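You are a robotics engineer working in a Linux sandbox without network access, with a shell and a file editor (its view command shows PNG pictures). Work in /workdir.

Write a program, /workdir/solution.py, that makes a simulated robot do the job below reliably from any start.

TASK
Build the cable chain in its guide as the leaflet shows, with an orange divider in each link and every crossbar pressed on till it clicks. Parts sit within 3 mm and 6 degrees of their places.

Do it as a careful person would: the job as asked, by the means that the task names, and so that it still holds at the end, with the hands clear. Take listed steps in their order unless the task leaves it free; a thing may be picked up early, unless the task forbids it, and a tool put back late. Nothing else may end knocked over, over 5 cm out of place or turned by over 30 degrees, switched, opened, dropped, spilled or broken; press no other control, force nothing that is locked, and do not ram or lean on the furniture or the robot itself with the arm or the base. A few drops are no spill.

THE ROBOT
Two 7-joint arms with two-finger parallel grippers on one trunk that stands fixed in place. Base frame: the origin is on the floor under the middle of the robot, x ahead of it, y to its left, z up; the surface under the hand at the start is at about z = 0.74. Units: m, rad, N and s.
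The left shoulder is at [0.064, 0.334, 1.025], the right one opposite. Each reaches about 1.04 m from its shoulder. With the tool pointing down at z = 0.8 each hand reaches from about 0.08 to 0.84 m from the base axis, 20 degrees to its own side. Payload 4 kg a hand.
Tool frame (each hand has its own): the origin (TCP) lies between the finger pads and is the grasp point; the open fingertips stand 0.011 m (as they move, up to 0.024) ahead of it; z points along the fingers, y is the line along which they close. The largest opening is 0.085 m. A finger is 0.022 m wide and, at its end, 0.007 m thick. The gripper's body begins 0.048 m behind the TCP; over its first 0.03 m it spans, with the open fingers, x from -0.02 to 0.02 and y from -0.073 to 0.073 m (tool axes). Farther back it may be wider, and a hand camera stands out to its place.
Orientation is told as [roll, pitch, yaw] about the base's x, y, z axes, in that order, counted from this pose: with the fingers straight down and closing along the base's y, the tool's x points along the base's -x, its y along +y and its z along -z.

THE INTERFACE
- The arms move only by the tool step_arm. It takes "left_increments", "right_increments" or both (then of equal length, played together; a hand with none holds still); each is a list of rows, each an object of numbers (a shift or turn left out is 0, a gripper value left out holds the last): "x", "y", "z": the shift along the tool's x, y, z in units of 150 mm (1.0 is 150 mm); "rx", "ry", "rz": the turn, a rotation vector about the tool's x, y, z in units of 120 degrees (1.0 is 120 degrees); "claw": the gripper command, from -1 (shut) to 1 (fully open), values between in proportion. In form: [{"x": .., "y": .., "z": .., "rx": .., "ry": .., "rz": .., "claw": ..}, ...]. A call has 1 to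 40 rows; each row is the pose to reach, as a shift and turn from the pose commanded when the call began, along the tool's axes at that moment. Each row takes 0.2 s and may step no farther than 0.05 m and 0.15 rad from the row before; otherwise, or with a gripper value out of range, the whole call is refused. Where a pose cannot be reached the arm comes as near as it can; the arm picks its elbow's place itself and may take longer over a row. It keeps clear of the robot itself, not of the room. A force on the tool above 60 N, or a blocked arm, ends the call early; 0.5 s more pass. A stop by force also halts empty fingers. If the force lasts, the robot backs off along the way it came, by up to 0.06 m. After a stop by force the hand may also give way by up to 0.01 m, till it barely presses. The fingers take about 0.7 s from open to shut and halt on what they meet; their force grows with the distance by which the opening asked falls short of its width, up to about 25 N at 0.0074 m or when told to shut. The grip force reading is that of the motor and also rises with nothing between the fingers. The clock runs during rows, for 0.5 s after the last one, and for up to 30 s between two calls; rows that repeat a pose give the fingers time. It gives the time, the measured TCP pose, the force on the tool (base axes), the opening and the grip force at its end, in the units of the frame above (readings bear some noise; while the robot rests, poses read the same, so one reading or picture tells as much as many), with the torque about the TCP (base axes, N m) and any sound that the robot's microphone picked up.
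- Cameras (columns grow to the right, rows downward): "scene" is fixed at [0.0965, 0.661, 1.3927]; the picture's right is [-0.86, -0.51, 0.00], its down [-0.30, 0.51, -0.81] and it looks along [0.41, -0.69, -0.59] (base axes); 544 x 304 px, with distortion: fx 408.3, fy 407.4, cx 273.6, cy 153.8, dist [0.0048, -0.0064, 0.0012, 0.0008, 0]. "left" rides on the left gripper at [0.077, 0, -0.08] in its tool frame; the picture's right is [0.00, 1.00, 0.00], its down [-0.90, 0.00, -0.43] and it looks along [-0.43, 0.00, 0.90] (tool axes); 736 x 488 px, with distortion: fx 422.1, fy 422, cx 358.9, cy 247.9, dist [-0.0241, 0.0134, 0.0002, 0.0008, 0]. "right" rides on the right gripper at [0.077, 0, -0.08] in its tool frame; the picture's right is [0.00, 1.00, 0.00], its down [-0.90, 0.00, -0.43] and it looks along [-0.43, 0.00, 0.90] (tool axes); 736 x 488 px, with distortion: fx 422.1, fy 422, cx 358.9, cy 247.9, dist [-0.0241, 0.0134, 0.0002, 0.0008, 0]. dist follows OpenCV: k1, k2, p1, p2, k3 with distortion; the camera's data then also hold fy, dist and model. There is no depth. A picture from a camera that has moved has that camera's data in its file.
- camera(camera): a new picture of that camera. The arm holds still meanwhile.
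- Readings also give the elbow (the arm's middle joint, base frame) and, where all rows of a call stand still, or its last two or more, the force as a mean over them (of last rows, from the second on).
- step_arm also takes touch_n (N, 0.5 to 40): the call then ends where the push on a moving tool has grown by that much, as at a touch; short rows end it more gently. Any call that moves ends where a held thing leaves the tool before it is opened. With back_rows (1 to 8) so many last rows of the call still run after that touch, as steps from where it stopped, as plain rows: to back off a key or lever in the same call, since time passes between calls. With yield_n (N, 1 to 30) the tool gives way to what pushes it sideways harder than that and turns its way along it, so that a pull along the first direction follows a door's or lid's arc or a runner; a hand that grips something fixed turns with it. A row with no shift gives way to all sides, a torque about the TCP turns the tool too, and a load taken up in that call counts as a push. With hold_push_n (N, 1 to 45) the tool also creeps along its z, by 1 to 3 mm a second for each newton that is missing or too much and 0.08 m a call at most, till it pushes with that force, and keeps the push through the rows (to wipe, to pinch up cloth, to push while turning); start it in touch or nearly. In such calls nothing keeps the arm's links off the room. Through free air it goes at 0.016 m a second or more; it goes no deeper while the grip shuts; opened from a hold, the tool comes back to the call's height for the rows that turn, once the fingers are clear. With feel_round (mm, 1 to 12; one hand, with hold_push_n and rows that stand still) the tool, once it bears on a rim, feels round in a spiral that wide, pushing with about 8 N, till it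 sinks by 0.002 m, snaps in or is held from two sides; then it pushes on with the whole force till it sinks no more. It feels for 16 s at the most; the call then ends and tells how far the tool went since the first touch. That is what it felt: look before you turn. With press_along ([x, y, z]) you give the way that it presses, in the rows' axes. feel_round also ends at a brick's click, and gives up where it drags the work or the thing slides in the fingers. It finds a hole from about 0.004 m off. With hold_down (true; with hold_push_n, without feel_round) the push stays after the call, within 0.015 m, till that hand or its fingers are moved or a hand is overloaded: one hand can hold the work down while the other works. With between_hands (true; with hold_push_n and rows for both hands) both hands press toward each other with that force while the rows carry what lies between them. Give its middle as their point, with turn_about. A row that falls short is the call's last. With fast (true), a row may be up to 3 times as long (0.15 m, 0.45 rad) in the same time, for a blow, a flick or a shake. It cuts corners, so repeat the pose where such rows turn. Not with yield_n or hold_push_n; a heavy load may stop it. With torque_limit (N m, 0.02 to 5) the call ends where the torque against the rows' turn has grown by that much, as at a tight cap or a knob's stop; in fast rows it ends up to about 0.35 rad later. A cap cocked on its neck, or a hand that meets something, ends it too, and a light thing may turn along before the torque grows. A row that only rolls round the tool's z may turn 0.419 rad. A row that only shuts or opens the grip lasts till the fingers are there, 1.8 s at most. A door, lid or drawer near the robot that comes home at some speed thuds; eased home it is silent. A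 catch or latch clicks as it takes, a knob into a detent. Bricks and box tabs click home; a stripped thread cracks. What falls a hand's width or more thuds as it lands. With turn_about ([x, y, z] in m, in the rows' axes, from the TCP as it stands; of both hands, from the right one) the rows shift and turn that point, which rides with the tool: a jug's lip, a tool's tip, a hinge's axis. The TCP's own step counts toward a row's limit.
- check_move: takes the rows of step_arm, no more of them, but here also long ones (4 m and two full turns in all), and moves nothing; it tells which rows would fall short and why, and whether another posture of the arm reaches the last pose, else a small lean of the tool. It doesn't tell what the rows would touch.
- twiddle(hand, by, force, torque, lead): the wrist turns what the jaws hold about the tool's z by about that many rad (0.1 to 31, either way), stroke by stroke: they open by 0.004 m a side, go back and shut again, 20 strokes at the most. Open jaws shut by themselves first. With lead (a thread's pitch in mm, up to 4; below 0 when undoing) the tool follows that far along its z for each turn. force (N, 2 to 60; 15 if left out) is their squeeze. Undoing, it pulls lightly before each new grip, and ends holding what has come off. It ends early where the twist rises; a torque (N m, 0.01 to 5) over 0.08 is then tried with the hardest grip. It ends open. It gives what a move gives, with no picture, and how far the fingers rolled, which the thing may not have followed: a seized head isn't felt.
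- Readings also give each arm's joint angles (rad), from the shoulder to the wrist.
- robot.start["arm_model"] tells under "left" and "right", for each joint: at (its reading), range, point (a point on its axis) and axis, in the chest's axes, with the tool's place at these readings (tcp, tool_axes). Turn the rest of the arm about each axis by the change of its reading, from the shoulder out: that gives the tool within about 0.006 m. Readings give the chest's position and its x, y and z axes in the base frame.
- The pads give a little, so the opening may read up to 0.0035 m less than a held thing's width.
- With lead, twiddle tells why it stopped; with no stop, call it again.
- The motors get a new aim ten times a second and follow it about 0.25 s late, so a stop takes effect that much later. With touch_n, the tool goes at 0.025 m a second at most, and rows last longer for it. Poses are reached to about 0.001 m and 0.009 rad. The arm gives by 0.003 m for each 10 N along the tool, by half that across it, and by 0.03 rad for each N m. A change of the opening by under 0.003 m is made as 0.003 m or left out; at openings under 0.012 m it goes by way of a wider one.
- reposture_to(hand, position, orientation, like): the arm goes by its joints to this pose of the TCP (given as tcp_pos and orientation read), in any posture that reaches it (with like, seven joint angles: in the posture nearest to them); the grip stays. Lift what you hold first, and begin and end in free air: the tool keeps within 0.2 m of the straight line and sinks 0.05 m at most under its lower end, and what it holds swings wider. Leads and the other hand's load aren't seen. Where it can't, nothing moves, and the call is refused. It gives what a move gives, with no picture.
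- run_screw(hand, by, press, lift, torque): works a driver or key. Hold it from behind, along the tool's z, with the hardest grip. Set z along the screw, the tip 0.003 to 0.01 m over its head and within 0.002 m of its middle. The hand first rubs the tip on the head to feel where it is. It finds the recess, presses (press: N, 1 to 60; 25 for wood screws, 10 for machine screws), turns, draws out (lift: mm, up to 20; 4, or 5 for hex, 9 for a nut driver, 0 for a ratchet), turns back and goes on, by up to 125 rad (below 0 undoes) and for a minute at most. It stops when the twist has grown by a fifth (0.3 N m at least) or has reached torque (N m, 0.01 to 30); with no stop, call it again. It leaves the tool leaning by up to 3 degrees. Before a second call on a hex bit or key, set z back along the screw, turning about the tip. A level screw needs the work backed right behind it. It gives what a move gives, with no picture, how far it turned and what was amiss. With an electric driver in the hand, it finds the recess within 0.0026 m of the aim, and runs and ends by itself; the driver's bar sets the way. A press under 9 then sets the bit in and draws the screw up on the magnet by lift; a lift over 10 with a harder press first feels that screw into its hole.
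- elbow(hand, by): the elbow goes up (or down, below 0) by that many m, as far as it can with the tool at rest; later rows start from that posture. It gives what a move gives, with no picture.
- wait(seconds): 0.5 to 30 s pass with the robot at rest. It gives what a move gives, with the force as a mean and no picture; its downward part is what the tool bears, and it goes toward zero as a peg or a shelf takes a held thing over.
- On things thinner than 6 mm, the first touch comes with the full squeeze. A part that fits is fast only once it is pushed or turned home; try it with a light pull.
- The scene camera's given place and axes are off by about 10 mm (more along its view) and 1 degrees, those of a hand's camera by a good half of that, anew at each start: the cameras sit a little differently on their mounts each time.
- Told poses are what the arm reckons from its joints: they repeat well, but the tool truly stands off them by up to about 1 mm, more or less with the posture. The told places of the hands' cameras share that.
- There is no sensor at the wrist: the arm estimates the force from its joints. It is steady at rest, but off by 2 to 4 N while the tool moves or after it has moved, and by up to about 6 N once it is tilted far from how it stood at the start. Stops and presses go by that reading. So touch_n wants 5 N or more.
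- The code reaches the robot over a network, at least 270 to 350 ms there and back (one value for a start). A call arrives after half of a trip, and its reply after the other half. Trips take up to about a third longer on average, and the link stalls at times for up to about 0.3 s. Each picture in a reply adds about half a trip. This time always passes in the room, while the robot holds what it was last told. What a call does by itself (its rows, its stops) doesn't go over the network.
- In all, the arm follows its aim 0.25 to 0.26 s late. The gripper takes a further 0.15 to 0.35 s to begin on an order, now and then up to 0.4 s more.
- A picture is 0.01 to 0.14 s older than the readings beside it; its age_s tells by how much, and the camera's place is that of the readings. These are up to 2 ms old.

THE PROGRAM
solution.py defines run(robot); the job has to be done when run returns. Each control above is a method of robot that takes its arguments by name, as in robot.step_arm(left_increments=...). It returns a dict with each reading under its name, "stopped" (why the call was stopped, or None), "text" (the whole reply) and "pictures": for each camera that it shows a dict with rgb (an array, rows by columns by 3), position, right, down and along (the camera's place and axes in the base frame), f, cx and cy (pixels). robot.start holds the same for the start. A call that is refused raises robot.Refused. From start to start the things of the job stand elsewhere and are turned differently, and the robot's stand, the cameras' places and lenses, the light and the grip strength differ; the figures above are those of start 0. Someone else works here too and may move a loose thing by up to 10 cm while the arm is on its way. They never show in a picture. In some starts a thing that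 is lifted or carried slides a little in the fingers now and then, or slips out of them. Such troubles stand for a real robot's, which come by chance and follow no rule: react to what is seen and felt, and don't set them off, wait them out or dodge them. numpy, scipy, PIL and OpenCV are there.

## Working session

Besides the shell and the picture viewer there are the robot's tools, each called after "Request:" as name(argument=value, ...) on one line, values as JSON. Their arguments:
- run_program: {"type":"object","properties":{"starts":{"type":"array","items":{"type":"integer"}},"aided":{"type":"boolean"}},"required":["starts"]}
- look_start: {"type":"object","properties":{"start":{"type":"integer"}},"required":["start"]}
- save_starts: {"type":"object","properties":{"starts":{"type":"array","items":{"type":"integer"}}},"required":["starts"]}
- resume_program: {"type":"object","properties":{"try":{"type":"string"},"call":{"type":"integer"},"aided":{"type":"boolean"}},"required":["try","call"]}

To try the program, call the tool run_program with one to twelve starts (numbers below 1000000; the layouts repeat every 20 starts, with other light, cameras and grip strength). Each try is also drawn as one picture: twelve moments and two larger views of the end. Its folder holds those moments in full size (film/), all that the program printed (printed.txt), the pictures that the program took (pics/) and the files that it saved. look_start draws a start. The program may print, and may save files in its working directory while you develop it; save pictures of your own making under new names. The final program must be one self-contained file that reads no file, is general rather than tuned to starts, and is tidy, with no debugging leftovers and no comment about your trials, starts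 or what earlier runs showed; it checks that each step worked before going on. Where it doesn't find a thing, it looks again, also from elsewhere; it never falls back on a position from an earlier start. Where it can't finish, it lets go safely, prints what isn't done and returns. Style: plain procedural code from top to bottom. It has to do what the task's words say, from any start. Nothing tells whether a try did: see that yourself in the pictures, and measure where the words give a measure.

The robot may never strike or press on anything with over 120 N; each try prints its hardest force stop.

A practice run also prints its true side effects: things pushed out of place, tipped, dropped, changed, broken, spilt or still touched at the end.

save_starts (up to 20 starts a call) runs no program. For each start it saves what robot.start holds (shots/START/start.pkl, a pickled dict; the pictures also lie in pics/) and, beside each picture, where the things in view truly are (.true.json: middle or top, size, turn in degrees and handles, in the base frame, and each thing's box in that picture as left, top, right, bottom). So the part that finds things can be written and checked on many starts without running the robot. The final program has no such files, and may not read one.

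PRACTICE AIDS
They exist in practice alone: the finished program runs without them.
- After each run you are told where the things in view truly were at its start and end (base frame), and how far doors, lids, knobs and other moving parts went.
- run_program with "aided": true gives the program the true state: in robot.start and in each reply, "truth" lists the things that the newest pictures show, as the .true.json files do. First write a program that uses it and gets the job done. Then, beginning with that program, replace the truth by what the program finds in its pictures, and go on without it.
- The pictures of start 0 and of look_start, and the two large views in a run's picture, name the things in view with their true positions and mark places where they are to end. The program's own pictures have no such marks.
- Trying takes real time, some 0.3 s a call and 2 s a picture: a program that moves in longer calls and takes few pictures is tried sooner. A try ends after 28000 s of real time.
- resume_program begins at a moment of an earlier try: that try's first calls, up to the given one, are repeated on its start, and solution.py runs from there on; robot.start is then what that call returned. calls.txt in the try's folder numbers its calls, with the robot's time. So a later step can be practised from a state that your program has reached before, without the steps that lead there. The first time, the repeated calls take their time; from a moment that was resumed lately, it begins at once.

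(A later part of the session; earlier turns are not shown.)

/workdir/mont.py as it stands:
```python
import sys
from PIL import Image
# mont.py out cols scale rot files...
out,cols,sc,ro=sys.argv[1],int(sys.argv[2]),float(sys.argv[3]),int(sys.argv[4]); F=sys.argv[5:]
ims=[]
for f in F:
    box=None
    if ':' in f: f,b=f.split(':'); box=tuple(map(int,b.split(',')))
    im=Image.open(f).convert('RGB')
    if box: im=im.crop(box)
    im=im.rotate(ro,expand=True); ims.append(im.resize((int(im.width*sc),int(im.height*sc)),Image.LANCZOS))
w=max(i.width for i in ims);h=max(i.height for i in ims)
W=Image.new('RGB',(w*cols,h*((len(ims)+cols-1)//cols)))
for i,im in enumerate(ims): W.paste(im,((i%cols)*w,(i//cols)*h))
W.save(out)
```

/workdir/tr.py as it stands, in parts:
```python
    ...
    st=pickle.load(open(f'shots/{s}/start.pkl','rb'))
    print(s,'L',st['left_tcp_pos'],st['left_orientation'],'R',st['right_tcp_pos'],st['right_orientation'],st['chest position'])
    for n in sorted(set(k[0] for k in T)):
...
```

View /workdir/v/a.png

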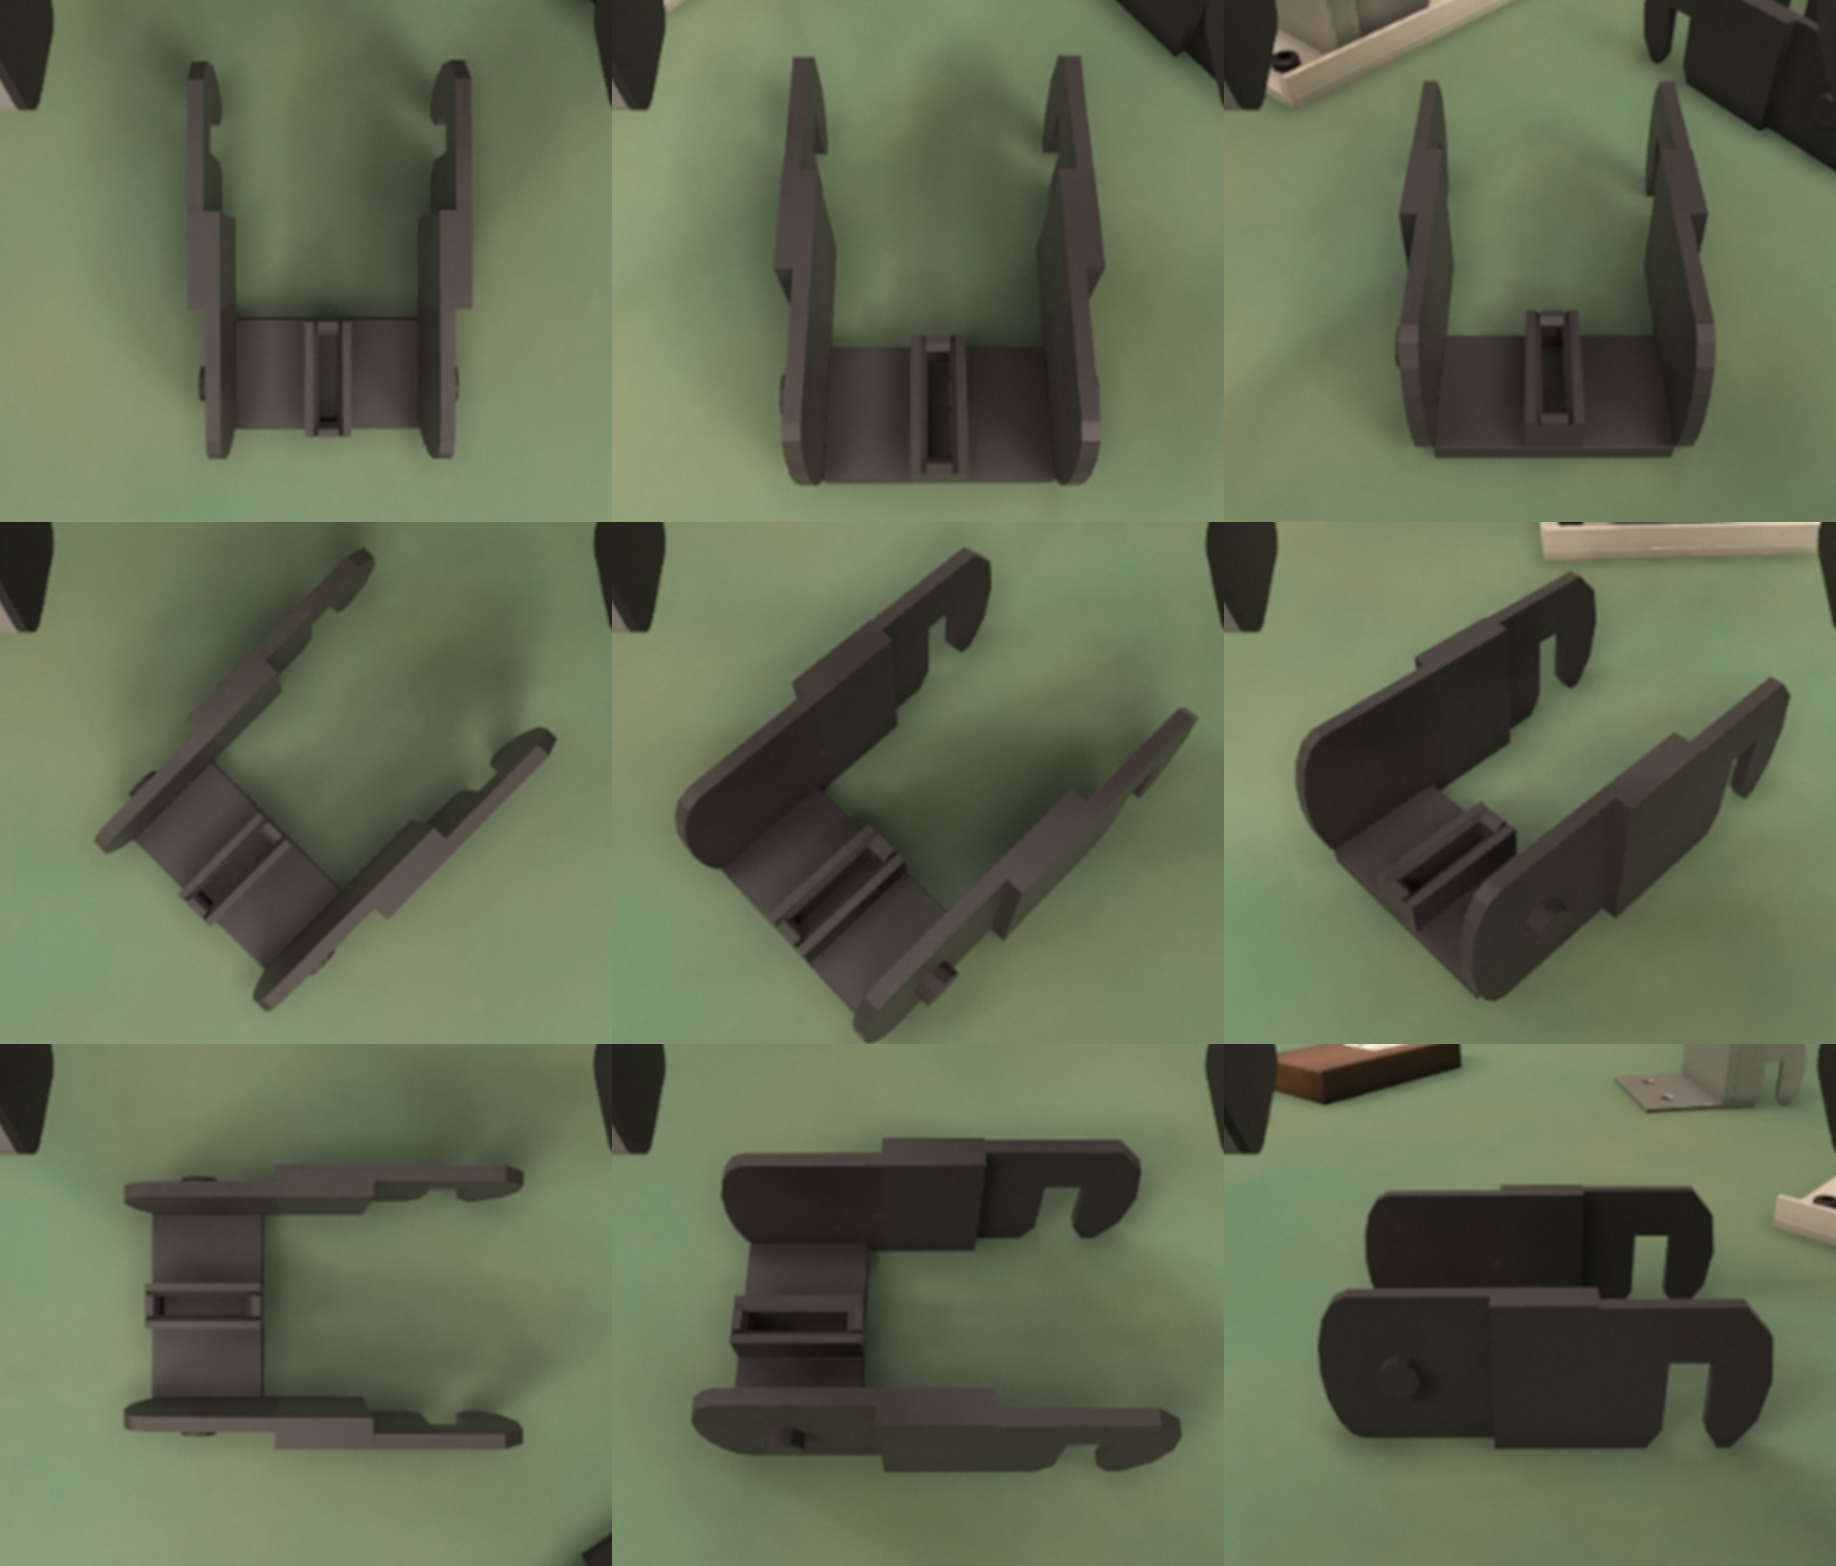

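```bash
cd /workdir; P=runs/003_start0/pics; B=190,100,530,390; python3 mont.py v/a.png 4 1.4 180 $(for n in 048 050 052 058 061 064 067 069 074 077 083 086; do echo $P/${n}_left.png:$B; done);  python3 mont.py v/b.png 4 1.4 180 $(for n in 095 097 100 106 108 114 116 122 128 120 132 134; do echo $P/${n}_right.png:$B; done)
```

```text
(no output)
```

View /workdir/v/a.png

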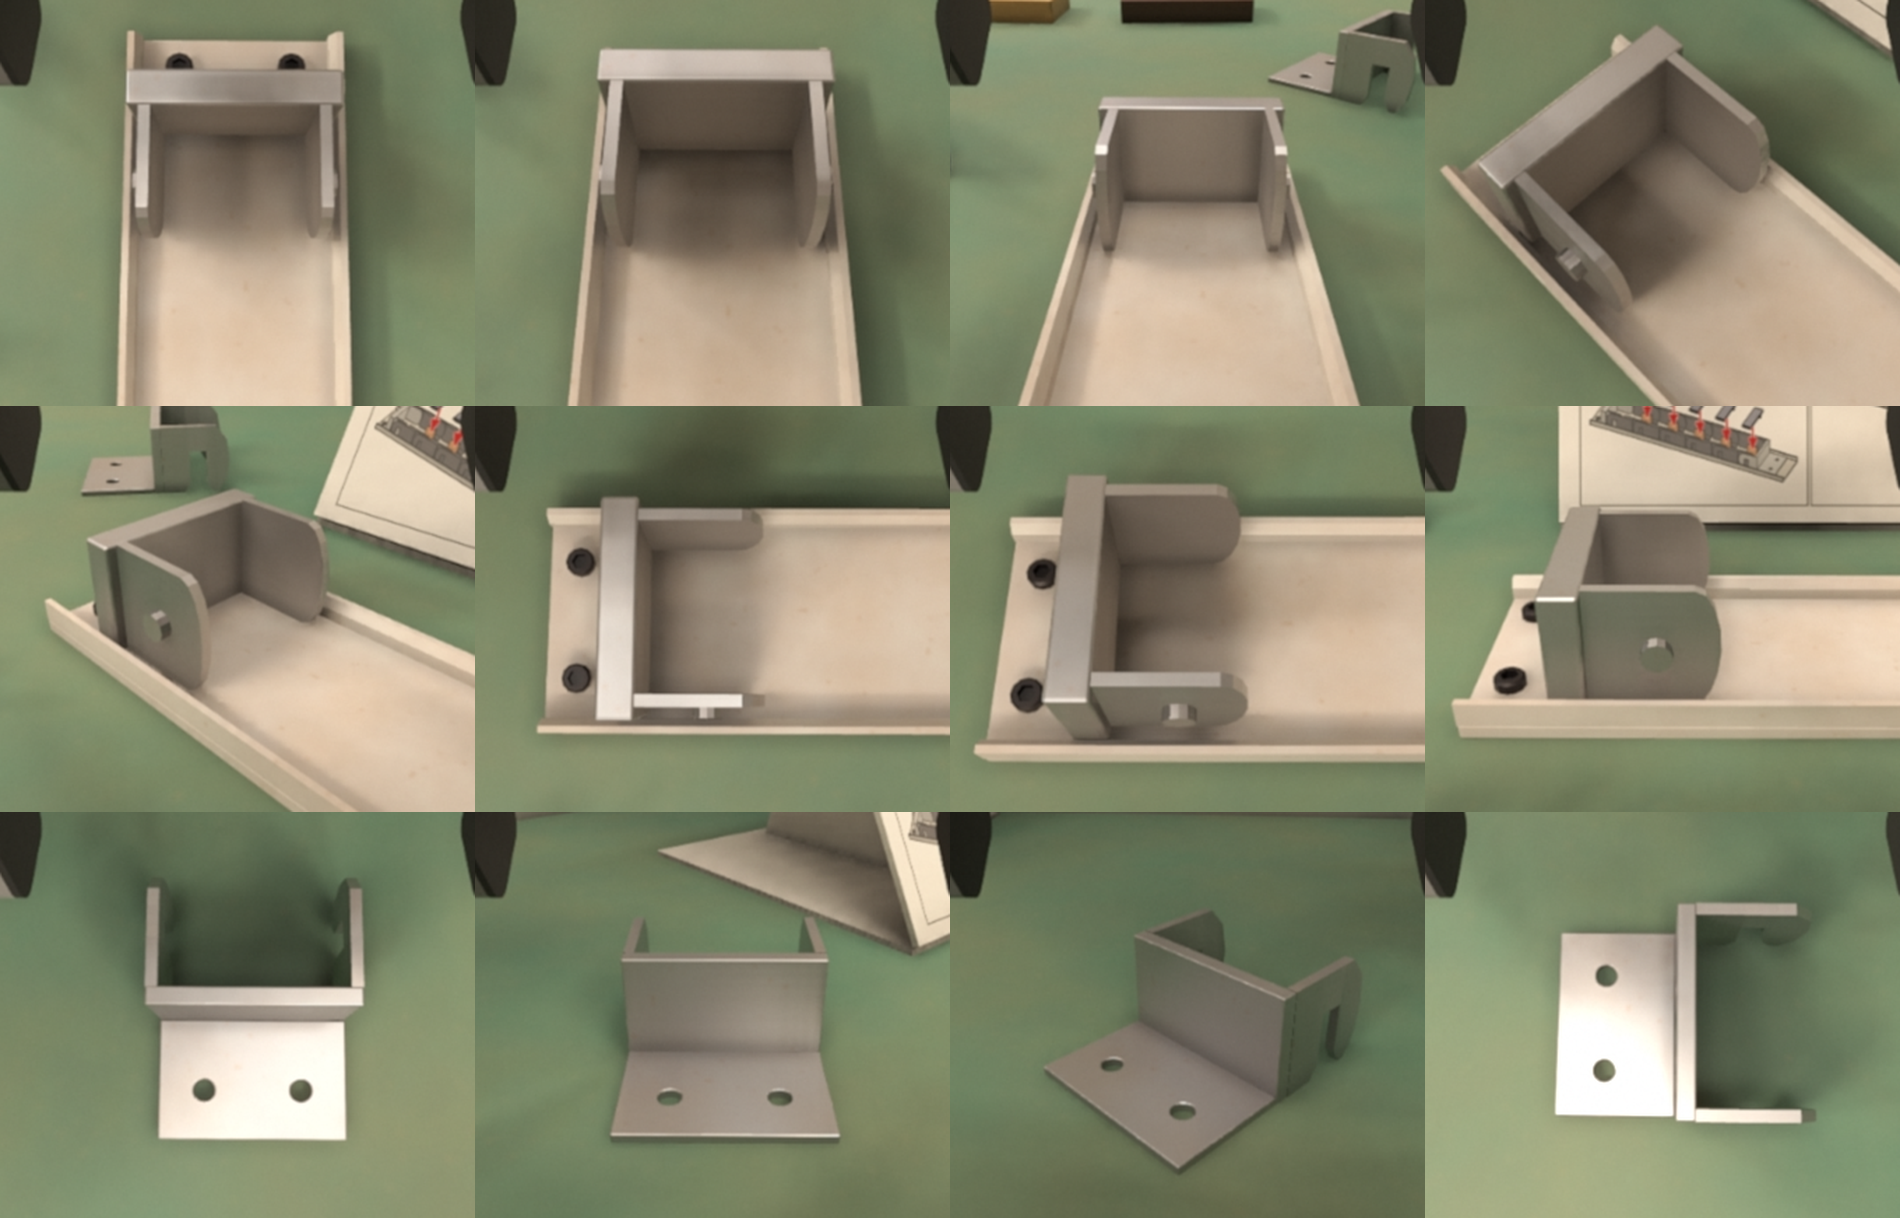

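View /workdir/v/b.png

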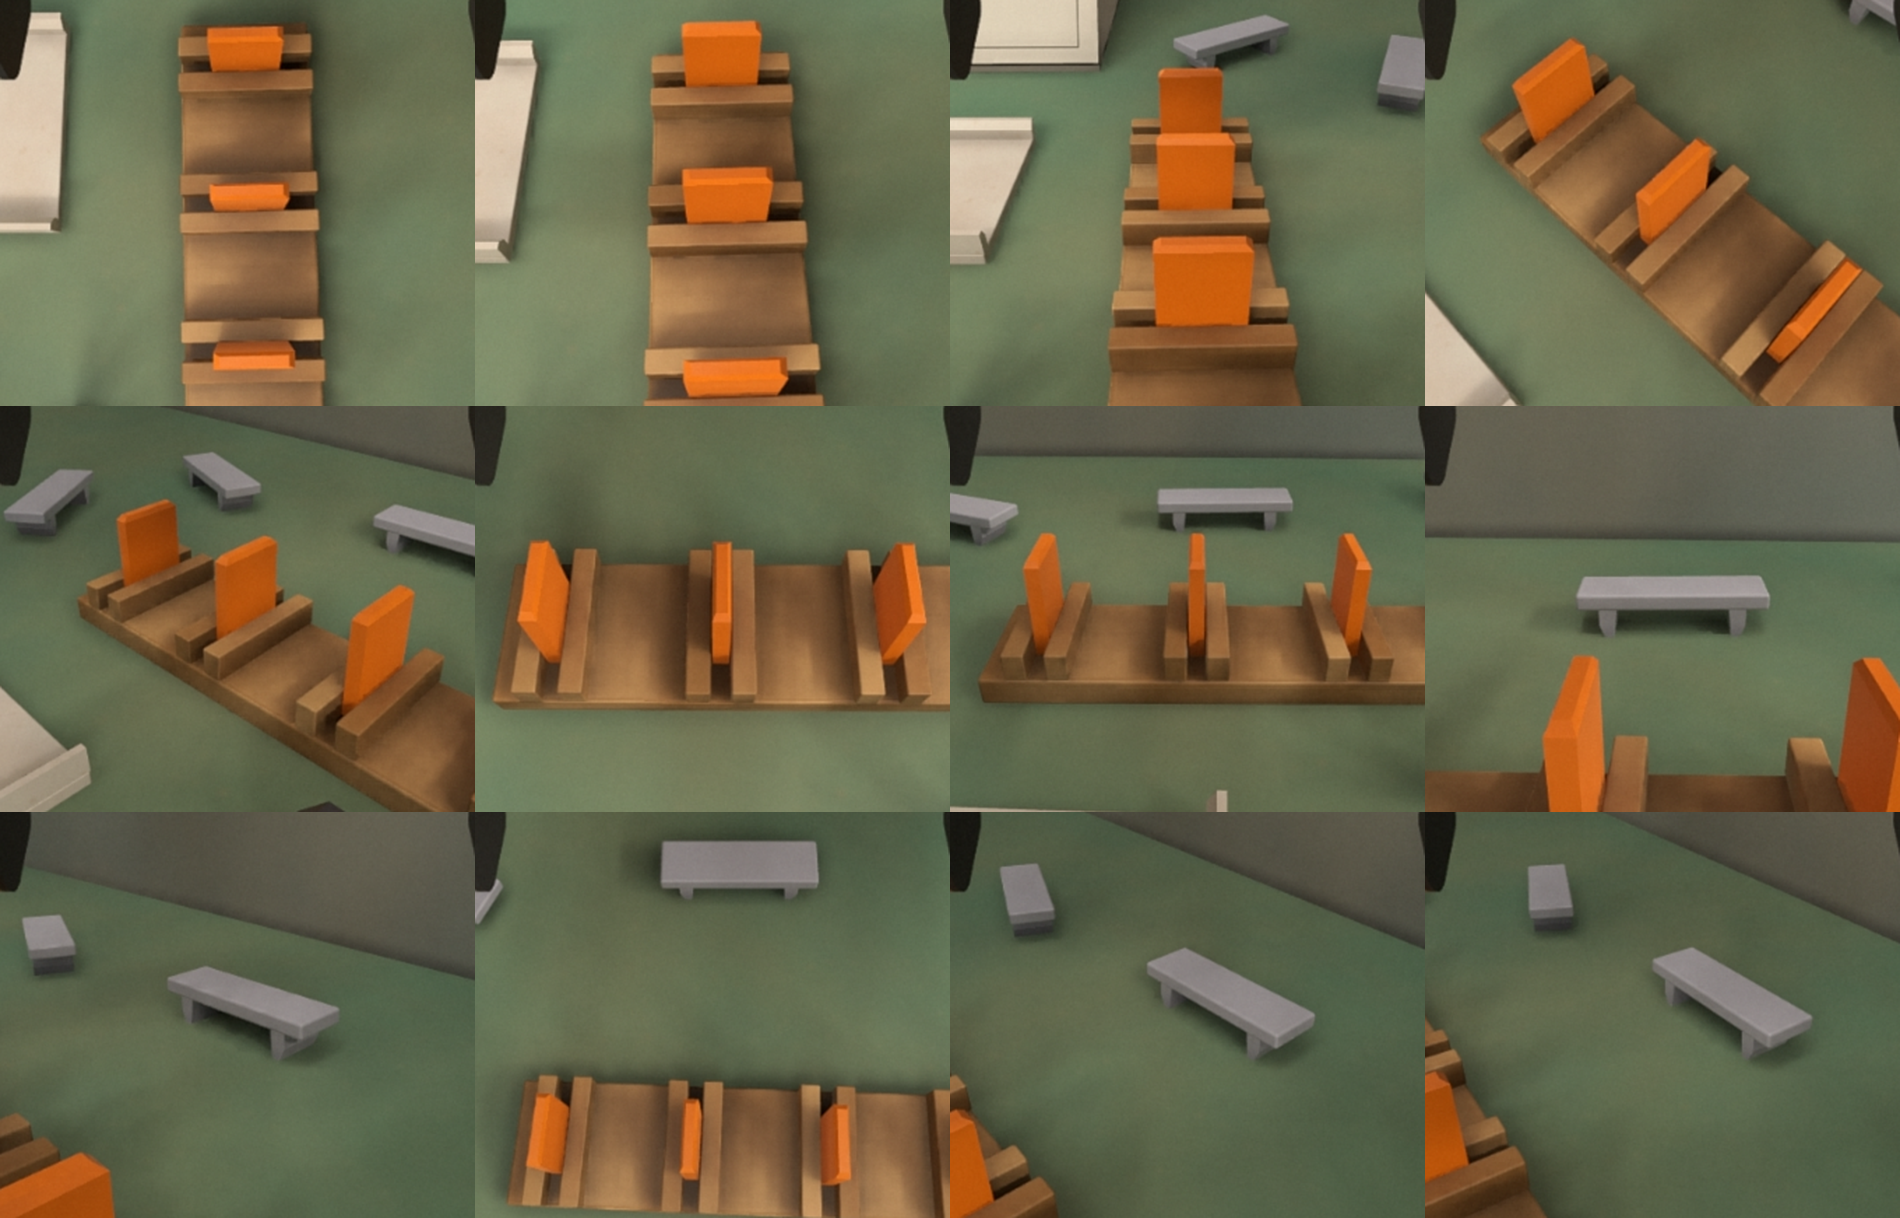

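```bash
cd /workdir; cat > vis0.py <<'E'
import numpy as np, cv2, json
from scipy.spatial import ConvexHull
from scipy.spatial.transform import Rotation as Rot
from scipy.ndimage import map_coordinates
from PIL import Image
def frame(p=(0,0,0),w=(0,0,0)):
    T=np.eye(4); T[:3,:3]=Rot.from_rotvec(w).as_matrix(); T[:3,3]=p; return T
def flat(x,y,z,yaw): return frame((x,y,z),(0,0,yaw))
def carry(T,P): return P@T[:3,:3].T+T[:3,3]
inv=np.linalg.inv
def load(f):
    c=json.load(open(f[:-4]+'.json')); c['rgb']=np.array(Image.open(f).convert('RGB')); return prep(c)
def prep(c):
    T=np.eye(4); T[:3,:3]=Rot.from_matrix(np.array([c['right'],c['down'],c['along']]).T).as_matrix(); T[:3,3]=c['position']
    c['T']=T; c['img']=cv2.GaussianBlur(c['rgb'].astype(np.float32),(0,0),0.6); return c
def pix(c,Q):
    z=np.maximum(Q[...,2],1e-3); x=Q[...,0]/z; y=Q[...,1]/z; k1,k2,p1,p2,k3=c['dist']; r=np.minimum(x*x+y*y,2); g=1+r*(k1+r*(k2+r*k3))
    return np.stack([c['f']*(x*g+2*p1*x*y+p2*(r+2*x*x))+c['cx'],c['fy']*(y*g+p1*(r+2*y*y)+2*p2*x*y)+c['cy']],-1)
def box(x0,x1,y0,y1,z0,z1): return [(x,y,z) for x in (x0,x1) for y in (y0,y1) for z in (z0,z1)]
def plate(prof,y0,y1): return [(x,y,z) for x,z in prof for y in (y0,y1)]
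def both(*S): return [s for t in S for s in (t,[(x,-y,z) for x,y,z in t])]
def model(solids,step=0.002):
    planes=[];P=[];D=[]
    for s in solids:
        V=np.array(s,float)/1000; h=ConvexHull(V); planes.append(np.unique(h.equations.round(7),axis=0))
        for i,(tri,nb) in enumerate(zip(h.simplices,h.neighbors)):
            for k in range(3):
                if nb[k]>i and h.equations[i,:3]@h.equations[nb[k],:3]<0.9:
                    a,b=V[np.delete(tri,k)]; L=np.linalg.norm(b-a); n=int(L/step)
                    for t in (np.arange(n)+0.5)/max(n,1): P.append(a+(b-a)*t); D.append((b-a)/L)
    P=np.array(P);D=np.array(D)
    U=np.cross(D,[0.31,0.57,0.76]);U/=np.linalg.norm(U,axis=1)[:,None];W=np.cross(D,U)
    a=np.arange(36)*np.pi/18+0.01
    ring=P[:,None]+1e-4*(np.cos(a)[:,None]*U[:,None]+np.sin(a)[:,None]*W[:,None])
    ins=np.zeros(ring.shape[:2],bool)
    for E in planes: ins|=((ring@E[:,:3].T+E[:,3]).max(-1)<1e-6)
    fr=ins.mean(1); keep=(fr<0.44)|((fr>0.6)&(fr<0.9))
    _,first=np.unique((P/3e-4).round(),axis=0,return_index=True); u=np.zeros(len(P),bool);u[first]=True; keep&=u
    return dict(planes=planes,P=P[keep],D=D[keep],convex=fr[keep]<0.5)
def blocked(planes,eye,P,shrink=3e-5,upto=1.0):
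    out=np.zeros(len(P),bool); d=P-eye
    for E in planes:
        a=E[:,:3]@eye+E[:,3]+shrink; b=d@E[:,:3].T
        t=-a/np.where(np.abs(b)<1e-12,1e-12,b)
        out|=np.where(b<0,t,0).max(1).clip(0)<np.where(b>=0,t,upto).min(1).clip(None,upto)
    return out
def sample(img,uv):
    return cv2.remap(img,uv[...,0].astype(np.float32),uv[...,1].astype(np.float32),cv2.INTER_CUBIC,borderMode=cv2.BORDER_REPLICATE)
def edges(c,m,T):
    eye=inv(T)[:3,3]; ok=~blocked(m['planes'],eye,m['P'])
    uv=pix(c,carry(T,m['P'])); t=pix(c,carry(T,m['P']+m['D']*1e-3))-uv; L=np.linalg.norm(t,axis=1)
    ok&=(L>0.25*c['f']*1e-3/carry(T,m['P'])[:,2])&(uv[:,0]>5)&(uv[:,1]>5)&(uv[:,0]<c['rgb'].shape[1]-6)&(uv[:,1]<c['rgb'].shape[0]-6)
    i=np.flatnonzero(ok); n=t[i][:,::-1]*[1,-1]/L[i,None]
    return i,uv[i],n
def match(c,uv,n,R):
    s=np.arange(-R-1,R+1.01,0.25); t=n[:,::-1]*[1,-1]
    pr=sum(sample(c['img'],uv[:,None]+s[:,None]*n[:,None]+k*t[:,None]) for k in (-1.5,0,1.5))/3
    g=np.linalg.norm(pr[:,4:]-pr[:,:-4],axis=-1); s=s[2:-2]
    pk=(g[:,1:-1]>=g[:,:-2])&(g[:,1:-1]>g[:,2:])
    sc=np.where(pk,np.sqrt(g[:,1:-1])*np.exp(-0.5*(s[1:-1]/(0.6*R))**2),0); j=sc.argmax(1)+1; r=np.arange(len(j))
    a,b,d=g[r,j-1],g[r,j],g[r,j+1]
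    off=s[j]+0.25*0.5*(a-d)/np.minimum(a-2*b+d,-1e-6)
    w=np.clip((b-2)/8,0,1)*(sc.max(1)>0)
    return np.where(w>0,off,0),w
def draw(c,items,box=None,sc=3,gam=0.7):
    im=(255*(c['rgb']/255.)**gam).astype(np.uint8)
    pts=[edges(c,m,T)[1] for m,T in items]
    if box is None:
        A=np.vstack(pts); box=(max(0,int(A[:,0].min())-15),max(0,int(A[:,1].min())-15),int(A[:,0].max())+15,int(A[:,1].max())+15)
    im=cv2.resize(im[box[1]:box[3],box[0]:box[2]],None,fx=sc,fy=sc,interpolation=cv2.INTER_CUBIC)
    for uv in pts:
        for u,v in (uv-box[:2]+0.5)*sc-0.5: cv2.circle(im,(int(round(u*16)),int(round(v*16))),16,(255,255,0),-1,cv2.LINE_AA,4)
    return im
def sheet(ims,cols,out):
    w=max(i.shape[1] for i in ims);h=max(i.shape[0] for i in ims)
    W=np.zeros((h*((len(ims)+cols-1)//cols),w*cols,3),np.uint8)
    for k,i in enumerate(ims): W[(k//cols)*h:(k//cols)*h+i.shape[0],(k%cols)*w:(k%cols)*w+i.shape[1]]=i
    Image.fromarray(W).save(out)
def ortho(c,T,o,a,b,ra,rb,sc=10,gam=0.6,grid=5):
    # picture warped on to the plane o + s*a + t*b (mm, part frame)
    s=np.arange(ra[0]*sc,ra[1]*sc+1)/sc; t=np.arange(rb[1]*sc,rb[0]*sc-1,-1)/sc
    P=(np.array(o)+s[None,:,None]*np.array(a)+t[:,None,None]*np.array(b))/1000
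    im=sample((255*(c['rgb']/255.)**gam).astype(np.uint8),pix(c,carry(T,P)))
    for x in range(int(np.ceil(ra[0]/grid))*grid,ra[1]+1,grid):
        for y in range(int(np.ceil(rb[0]/grid))*grid,rb[1]+1,grid):
            cv2.drawMarker(im,(int((x-ra[0])*sc),int((rb[1]-y)*sc)),(255,0,0) if x==0 or y==0 else (0,255,255),cv2.MARKER_CROSS,5,1)
        if x%(2*grid)==0: cv2.putText(im,str(x),(int((x-ra[0])*sc)-8,12),0,0.4,(255,255,255),1)
    for y in range(int(np.ceil(rb[0]/grid))*grid,rb[1]+1,grid): cv2.putText(im,str(y),(0,int((rb[1]-y)*sc)+4),0,0.4,(255,255,255),1)
    return im
E
cat > g1.py <<'E'
from vis0 import *
from scipy.optimize import least_squares
import glob,pickle
F=sorted(glob.glob('runs/003_start0/pics/*_left.png'))[1:16]
C=[load(f) for f in F]
m=model(both(plate([(-10,0),(37,0),(42,5),(44,12),(44,22),(42,29),(37,34),(-10,34)],22.4,25.4),plate([(-38,34),(-43,28),(-44,21),(10,21),(10,34)],26,29),box(-22,10,26,29,0,21),box(-10,10,25.4,26,0,34))+[box(14,42,-22.4,22.4,0,3)])
# coarse: silhouette overlap to get the hand-eye
from scipy.ndimage import distance_transform_edt as edt
for c in C:
    g=c['img']; d=(g[...,1]-0.5*(g[...,0]+g[...,2])<4)&(g.sum(-1)<330); c['d']=(edt(~d)).astype(np.float32)
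def Ts(x): return [inv(c['T']@frame(x[:3],x[3:6]))@flat(*x[6:10]) for c in C]
x0=np.array([0,0,0,0,0,0,0.363,0.195,0.74,np.radians(132)])
def res(x): return np.concatenate([map_coordinates(c['d'],pix(c,carry(T,m['P'])).T[::-1],order=1,mode='nearest') for c,T in zip(C,Ts(x))]+[(x-x0)*[300]*1 if 0 else (x-x0)*np.array([300,300,300,100,100,100,3000,3000,3000,300])])
x=least_squares(res,x0,x_scale=1e-3,diff_step=None).x; print(x.round(4))
for R in (5,4,3,2,2):
    obs=[]
    for c,T in zip(C,Ts(x)):
        i,uv,n=edges(c,m,T); off,w=match(c,uv,n,R); obs.append((i,uv+off[:,None]*n,n,w))
    def res(x): return np.concatenate([w*((pix(c,carry(T,m['P'][i]))-q)*n).sum(1) for c,T,(i,q,n,w) in zip(C,Ts(x),obs)])
    r=least_squares(res,x,x_scale=1e-3,loss='soft_l1',f_scale=0.7); x=r.x; print(x.round(4),np.abs(r.fun).mean())
# per view
TT=[]
for c,T in zip(C,Ts(x)):
    for R in (3,2,2):
        i,uv,n=edges(c,m,T); off,w=match(c,uv,n,R); q=uv+off[:,None]*n
        r=least_squares(lambda d:w*((pix(c,carry(frame((d[0],d[1],0))@T,m['P'][i]))-q)*n).sum(1),np.zeros(2),x_scale=1e-3,loss='soft_l1',f_scale=0.5); T=frame((r.x[0],r.x[1],0))@T
        if R==3: print((r.x*1000).round(2),end=' ')
    TT.append(T)
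pickle.dump((x,TT),open('g1.pkl','wb'))
sheet([ortho(C[8],TT[8],(0,29,0),(1,0,0),(0,0,1),(-50,50),(-5,40),9),ortho(C[8],TT[8],(0,25.4,0),(1,0,0),(0,0,1),(-50,50),(-5,40),9),
 ortho(C[6],TT[6],(0,0,34),(1,0,0),(0,1,0),(-50,50),(-33,33),9),ortho(C[6],TT[6],(0,0,9),(1,0,0),(0,1,0),(5,50),(-15,15),20)],2,'v/a.png')
E
python3 g1.py
```

```text
[ 2.3000e-03  1.7000e-03 -3.9000e-03  5.6000e-03  5.2000e-03  7.5000e-03
  3.6220e-01  1.9530e-01  7.4110e-01  2.2983e+00]
[ 2.6000e-03  1.9000e-03 -2.2000e-03  6.9000e-03  2.2000e-03  1.5000e-03
  3.6230e-01  1.9490e-01  7.4080e-01  2.3036e+00] 0.7050129922284085
[ 2.7000e-03  2.0000e-03 -2.1000e-03  7.3000e-03  1.9000e-03  1.2000e-03
  3.6240e-01  1.9490e-01  7.4080e-01  2.3036e+00] 0.6252538993350677
[ 2.6000e-03  2.0000e-03 -2.1000e-03  7.2000e-03  2.3000e-03 -1.0000e-04
  3.6240e-01  1.9490e-01  7.4080e-01  2.3047e+00] 0.56774382132034
[ 2.6000e-03  2.0000e-03 -2.0000e-03  7.2000e-03  2.3000e-03 -7.0000e-04
  3.6240e-01  1.9490e-01  7.4080e-01  2.3053e+00] 0.5011435395937966
[ 2.6000e-03  2.0000e-03 -2.0000e-03  7.2000e-03  2.4000e-03 -9.0000e-04
  3.6240e-01  1.9490e-01  7.4070e-01  2.3056e+00] 0.5013721134421388
[0.19 0.02] [-0.05  0.26] [-0.01  0.31] [-0.19  0.12] [-0.32  0.34] [ 0.09 -0.12] [-0.12 -0.08] [ 0.14 -0.03] [0.24 0.1 ] [ 0.23 -0.01] [0.02 0.24] [ 0.1  -0.19] [0.15 0.21] [-0.06  0.13] [-0.13 -0.11] 
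```

View /workdir/v/a.png

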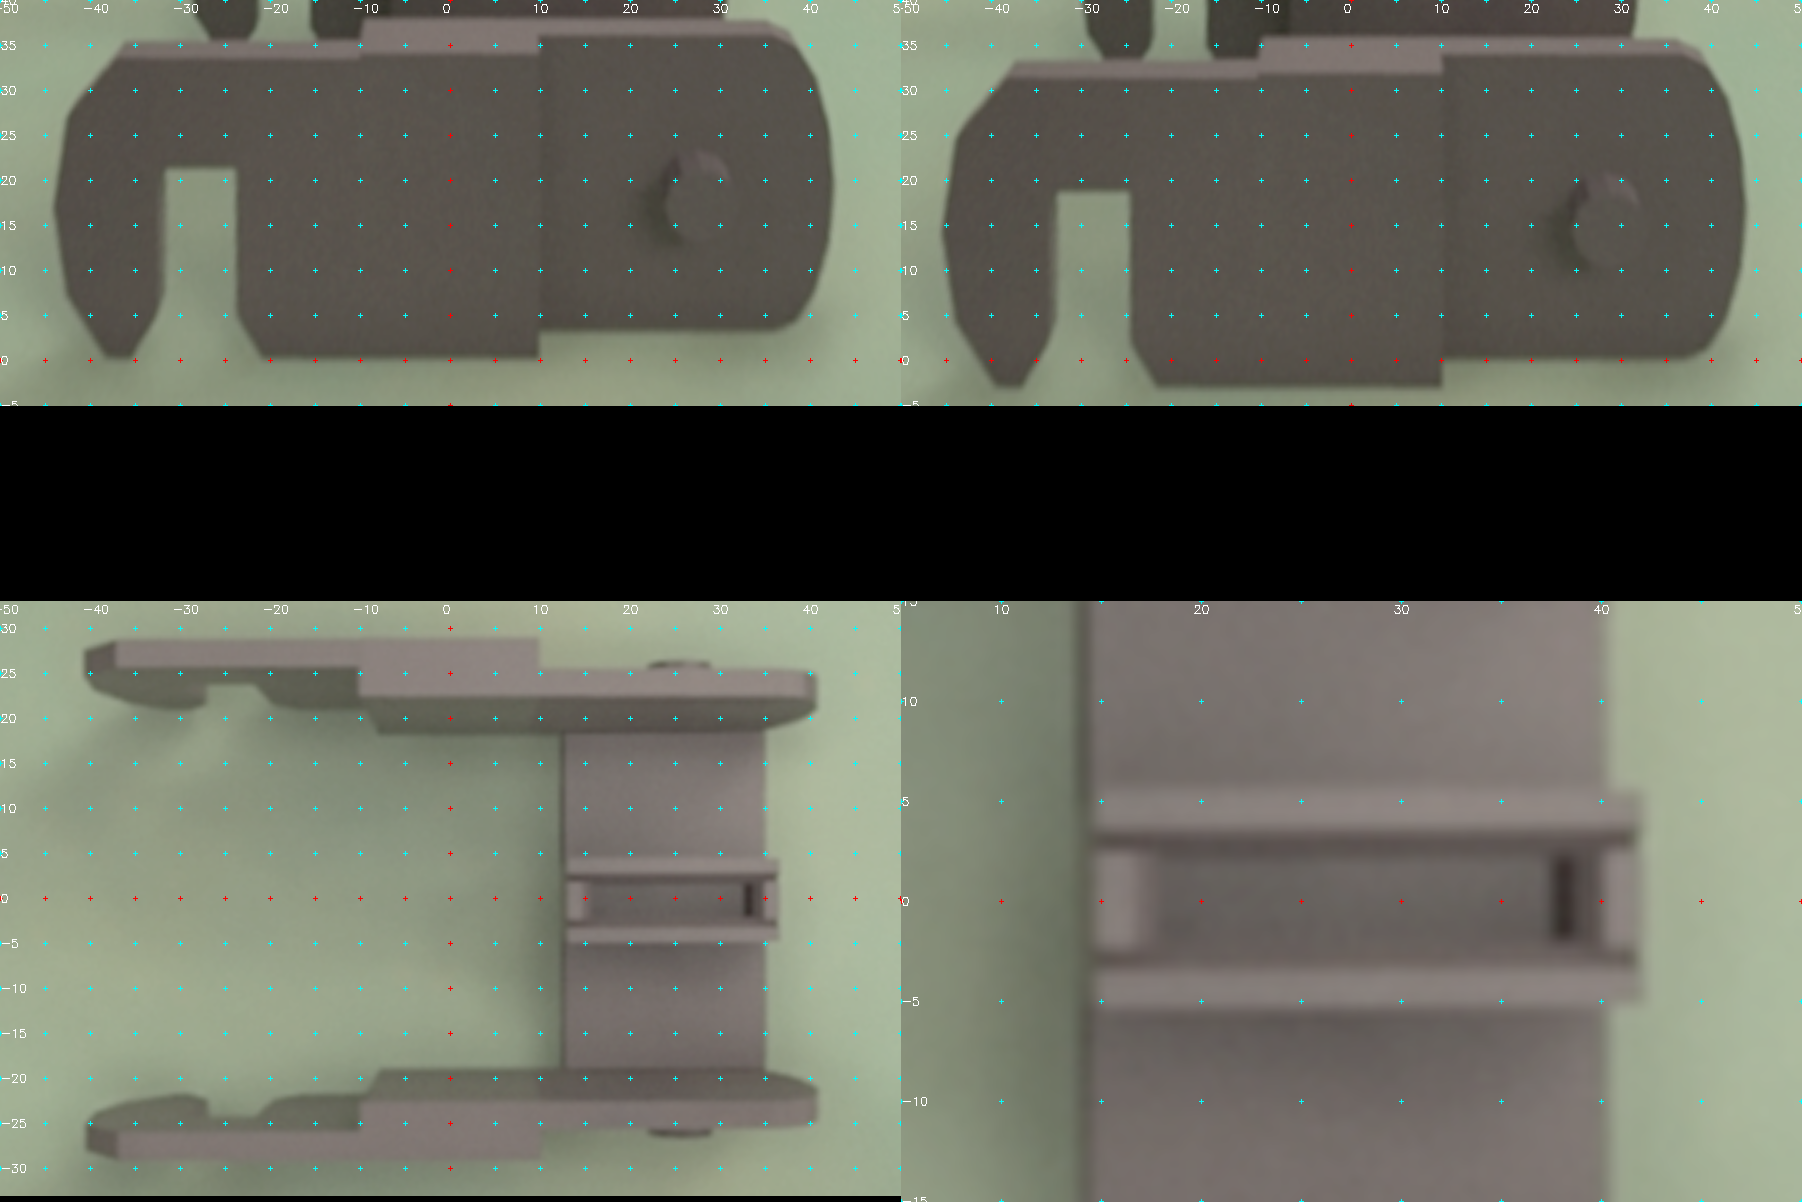

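```bash
cd /workdir; cat > dims.py <<'E'
from vis0 import *
from scipy.optimize import least_squares
def fitdims(C,make,p0,hand,pose0,free_hand=False,Rs=(4,3,2,2,2),fixed=(),zfree=True):
    names=[k for k in p0 if k not in fixed]; p=dict(p0); N=len(C)
    x=np.r_[hand,pose0,0,np.zeros(3*N)]
    def Ts(x): return [inv(frame(x[11+3*k:14+3*k])@c['T']@frame(x[:3],x[3:6]))@flat(*x[6:10]) for k,c in enumerate(C)]
    for R in Rs:
        S=make(**p); m=model(S); 
        # derivative of samples with respect to dims
        V=np.vstack([np.array(s,float) for s in S])/1000; off=np.cumsum([0]+[len(s) for s in S])
        pairs=np.array([(a,b) for k in range(len(S)) for a in range(off[k],off[k+1]) for b in range(a+1,off[k+1])])
        A=V[pairs[:,0]];E=V[pairs[:,1]]-A; L2=np.maximum((E*E).sum(1),1e-14)
        t=(((m['P'][:,None]-A)*E).sum(-1)/L2).clip(0,1); d=np.linalg.norm(A+t[...,None]*E-m['P'][:,None],axis=-1)+1e-3*(1-np.abs(m['D']@E.T)/np.sqrt(L2)); j=d.argmin(1); t=t[np.arange(len(j)),j][:,None]
        dP=[]
        for k in names:
            q=dict(p);q[k]+=1; dV=np.vstack([np.array(s,float) for s in make(**q)])/1000-V; dP.append(dV[pairs[j,0]]*(1-t)+dV[pairs[j,1]]*t)
        dP=np.array(dP); obs=[]
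        for c,T in zip(C,Ts(x)):
            i,uv,n=edges(c,m,T); o,w=match(c,uv,n,R); q=uv+o[:,None]*n
            ab=sample(c['img'],np.stack([q+1.5*n,q-1.5*n],1)).mean(-1); pol=(ab[:,0]-ab[:,1])/(ab.sum(1)+1)
            obs.append((i,q,n,w,pol))
        nx=len(x)
        def res(y):
            P=m['P']+np.tensordot(y[nx:]*1000,dP,1)
            return np.concatenate([w*(((pix(c,carry(T,P[i]))-q)*n).sum(1)-y[10]*1000*pol) for c,T,(i,q,n,w,pol) in zip(C,Ts(y),obs)]+[y[11:nx]*3000,y[nx:]*500,(y[:6]-hand)*(10 if free_hand else 1e5),[(y[8]-pose0[2])*(10 if zfree else 1e5)]])
        r=least_squares(res,np.r_[x,np.zeros(len(names))],x_scale=1e-3,loss='soft_l1',f_scale=0.3,max_nfev=15); x=r.x[:nx]
        for k,v in zip(names,r.x[nx:]): p[k]=round(float(p[k]+v*1000),2)
    print(p,'\nhand',x[:6].round(4).tolist(),'pose',x[6:10].round(4).tolist(),'bias',round(x[10]*1000,3),'res',np.abs(r.fun).mean().round(3),'view sd',x[11:].reshape(-1,3).std(0)*1000)
    return p,x,Ts(x),model(make(**p))
E
cat > g2.py <<'E'
from dims import *
import glob,pickle
F=sorted(glob.glob('runs/003_start0/pics/*_left.png'))[1:16]
C=[load(f) for f in F]
def link(yi,yo,hi,ho,H,Hh,xm,xm2,xe,xt,xh,xht,zs,s0,s1,f0,f1,ft,k0,k1,ky,kz,kin,pin):
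    inner=[(xm,0),(xt,0),(xe-2,5),(xe,17),(xe-2,29),(xt,H),(xm,H)]
    ring=[(28+3.5*np.cos(a),17+3.5*np.sin(a)) for a in np.arange(16)*np.pi/8]
    return both(plate(inner,yi,yo),box(xm,xm2,yo,ho,0,H),
      plate([(s1,5),(s1+3,0),(xm,0),(xm,Hh),(s1,Hh)],hi,ho),box(s0,s1,hi,ho,zs,Hh),
      plate([(s0,5),(s0-3.3,0),(xht-1,0),(xh+1.3,7),(xh,17),(xh+1.3,27),(xht,Hh),(s0,Hh)],hi,ho),plate(ring,yo,pin),
      [(x,y,z) for x in (k0,k1) for y,z in ((2.4,ft),(ky,ft),(ky,kz),(kin,kz),(2.4,kz-2))])+[box(f0,f1,-yi,yi,0,ft),box(k0,k0+2.5,-2.4,2.4,ft,kz),box(k1-2.5,k1,-2.4,2.4,ft,kz)]
p0=dict(yi=22.4,yo=25.4,hi=26,ho=29,H=34,Hh=33.6,xm=-10,xm2=10,xe=44,xt=37,xh=-44,xht=-37,zs=21,s0=-32,s1=-24,f0=14.5,f1=41.5,ft=3,k0=14.5,k1=41.5,ky=5.3,kz=10,kin=3.4,pin=28.5)
p,x,T,m=fitdims(C,link,p0,np.array([.0026,.002,-.002,.0072,.0024,-.0009]),[0.3624,0.1949,0.7407,2.3056],True)
pickle.dump((p,x,T),open('g2.pkl','wb'))
sheet([draw(C[k],[(m,T[k])],sc=2.3) for k in (1,2,5,7,10,13)],3,'v/a.png')
E
python3 g2.py
```

```text
{'yi': 22.77, 'yo': 25.89, 'hi': 26.24, 'ho': 29.43, 'H': 34.33, 'Hh': 33.76, 'xm': -10.42, 'xm2': 9.97, 'xe': 44.66, 'xt': 38.74, 'xh': -44.68, 'xht': -37.79, 'zs': 21.34, 's0': -32.9, 's1': -24.25, 'f0': 14.35, 'f1': 41.92, 'ft': 3.58, 'k0': 14.55, 'k1': 42.01, 'ky': 5.39, 'kz': 12.09, 'kin': 3.5, 'pin': 28.5} 
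hand [0.0021, 0.0014, -0.0038, 0.0047, 0.0061, -0.0012] pose [0.3622, 0.195, 0.7405, 2.3083] bias 0.324 res 0.219 view sd [0.11776331 0.17183762 0.21410988]
```

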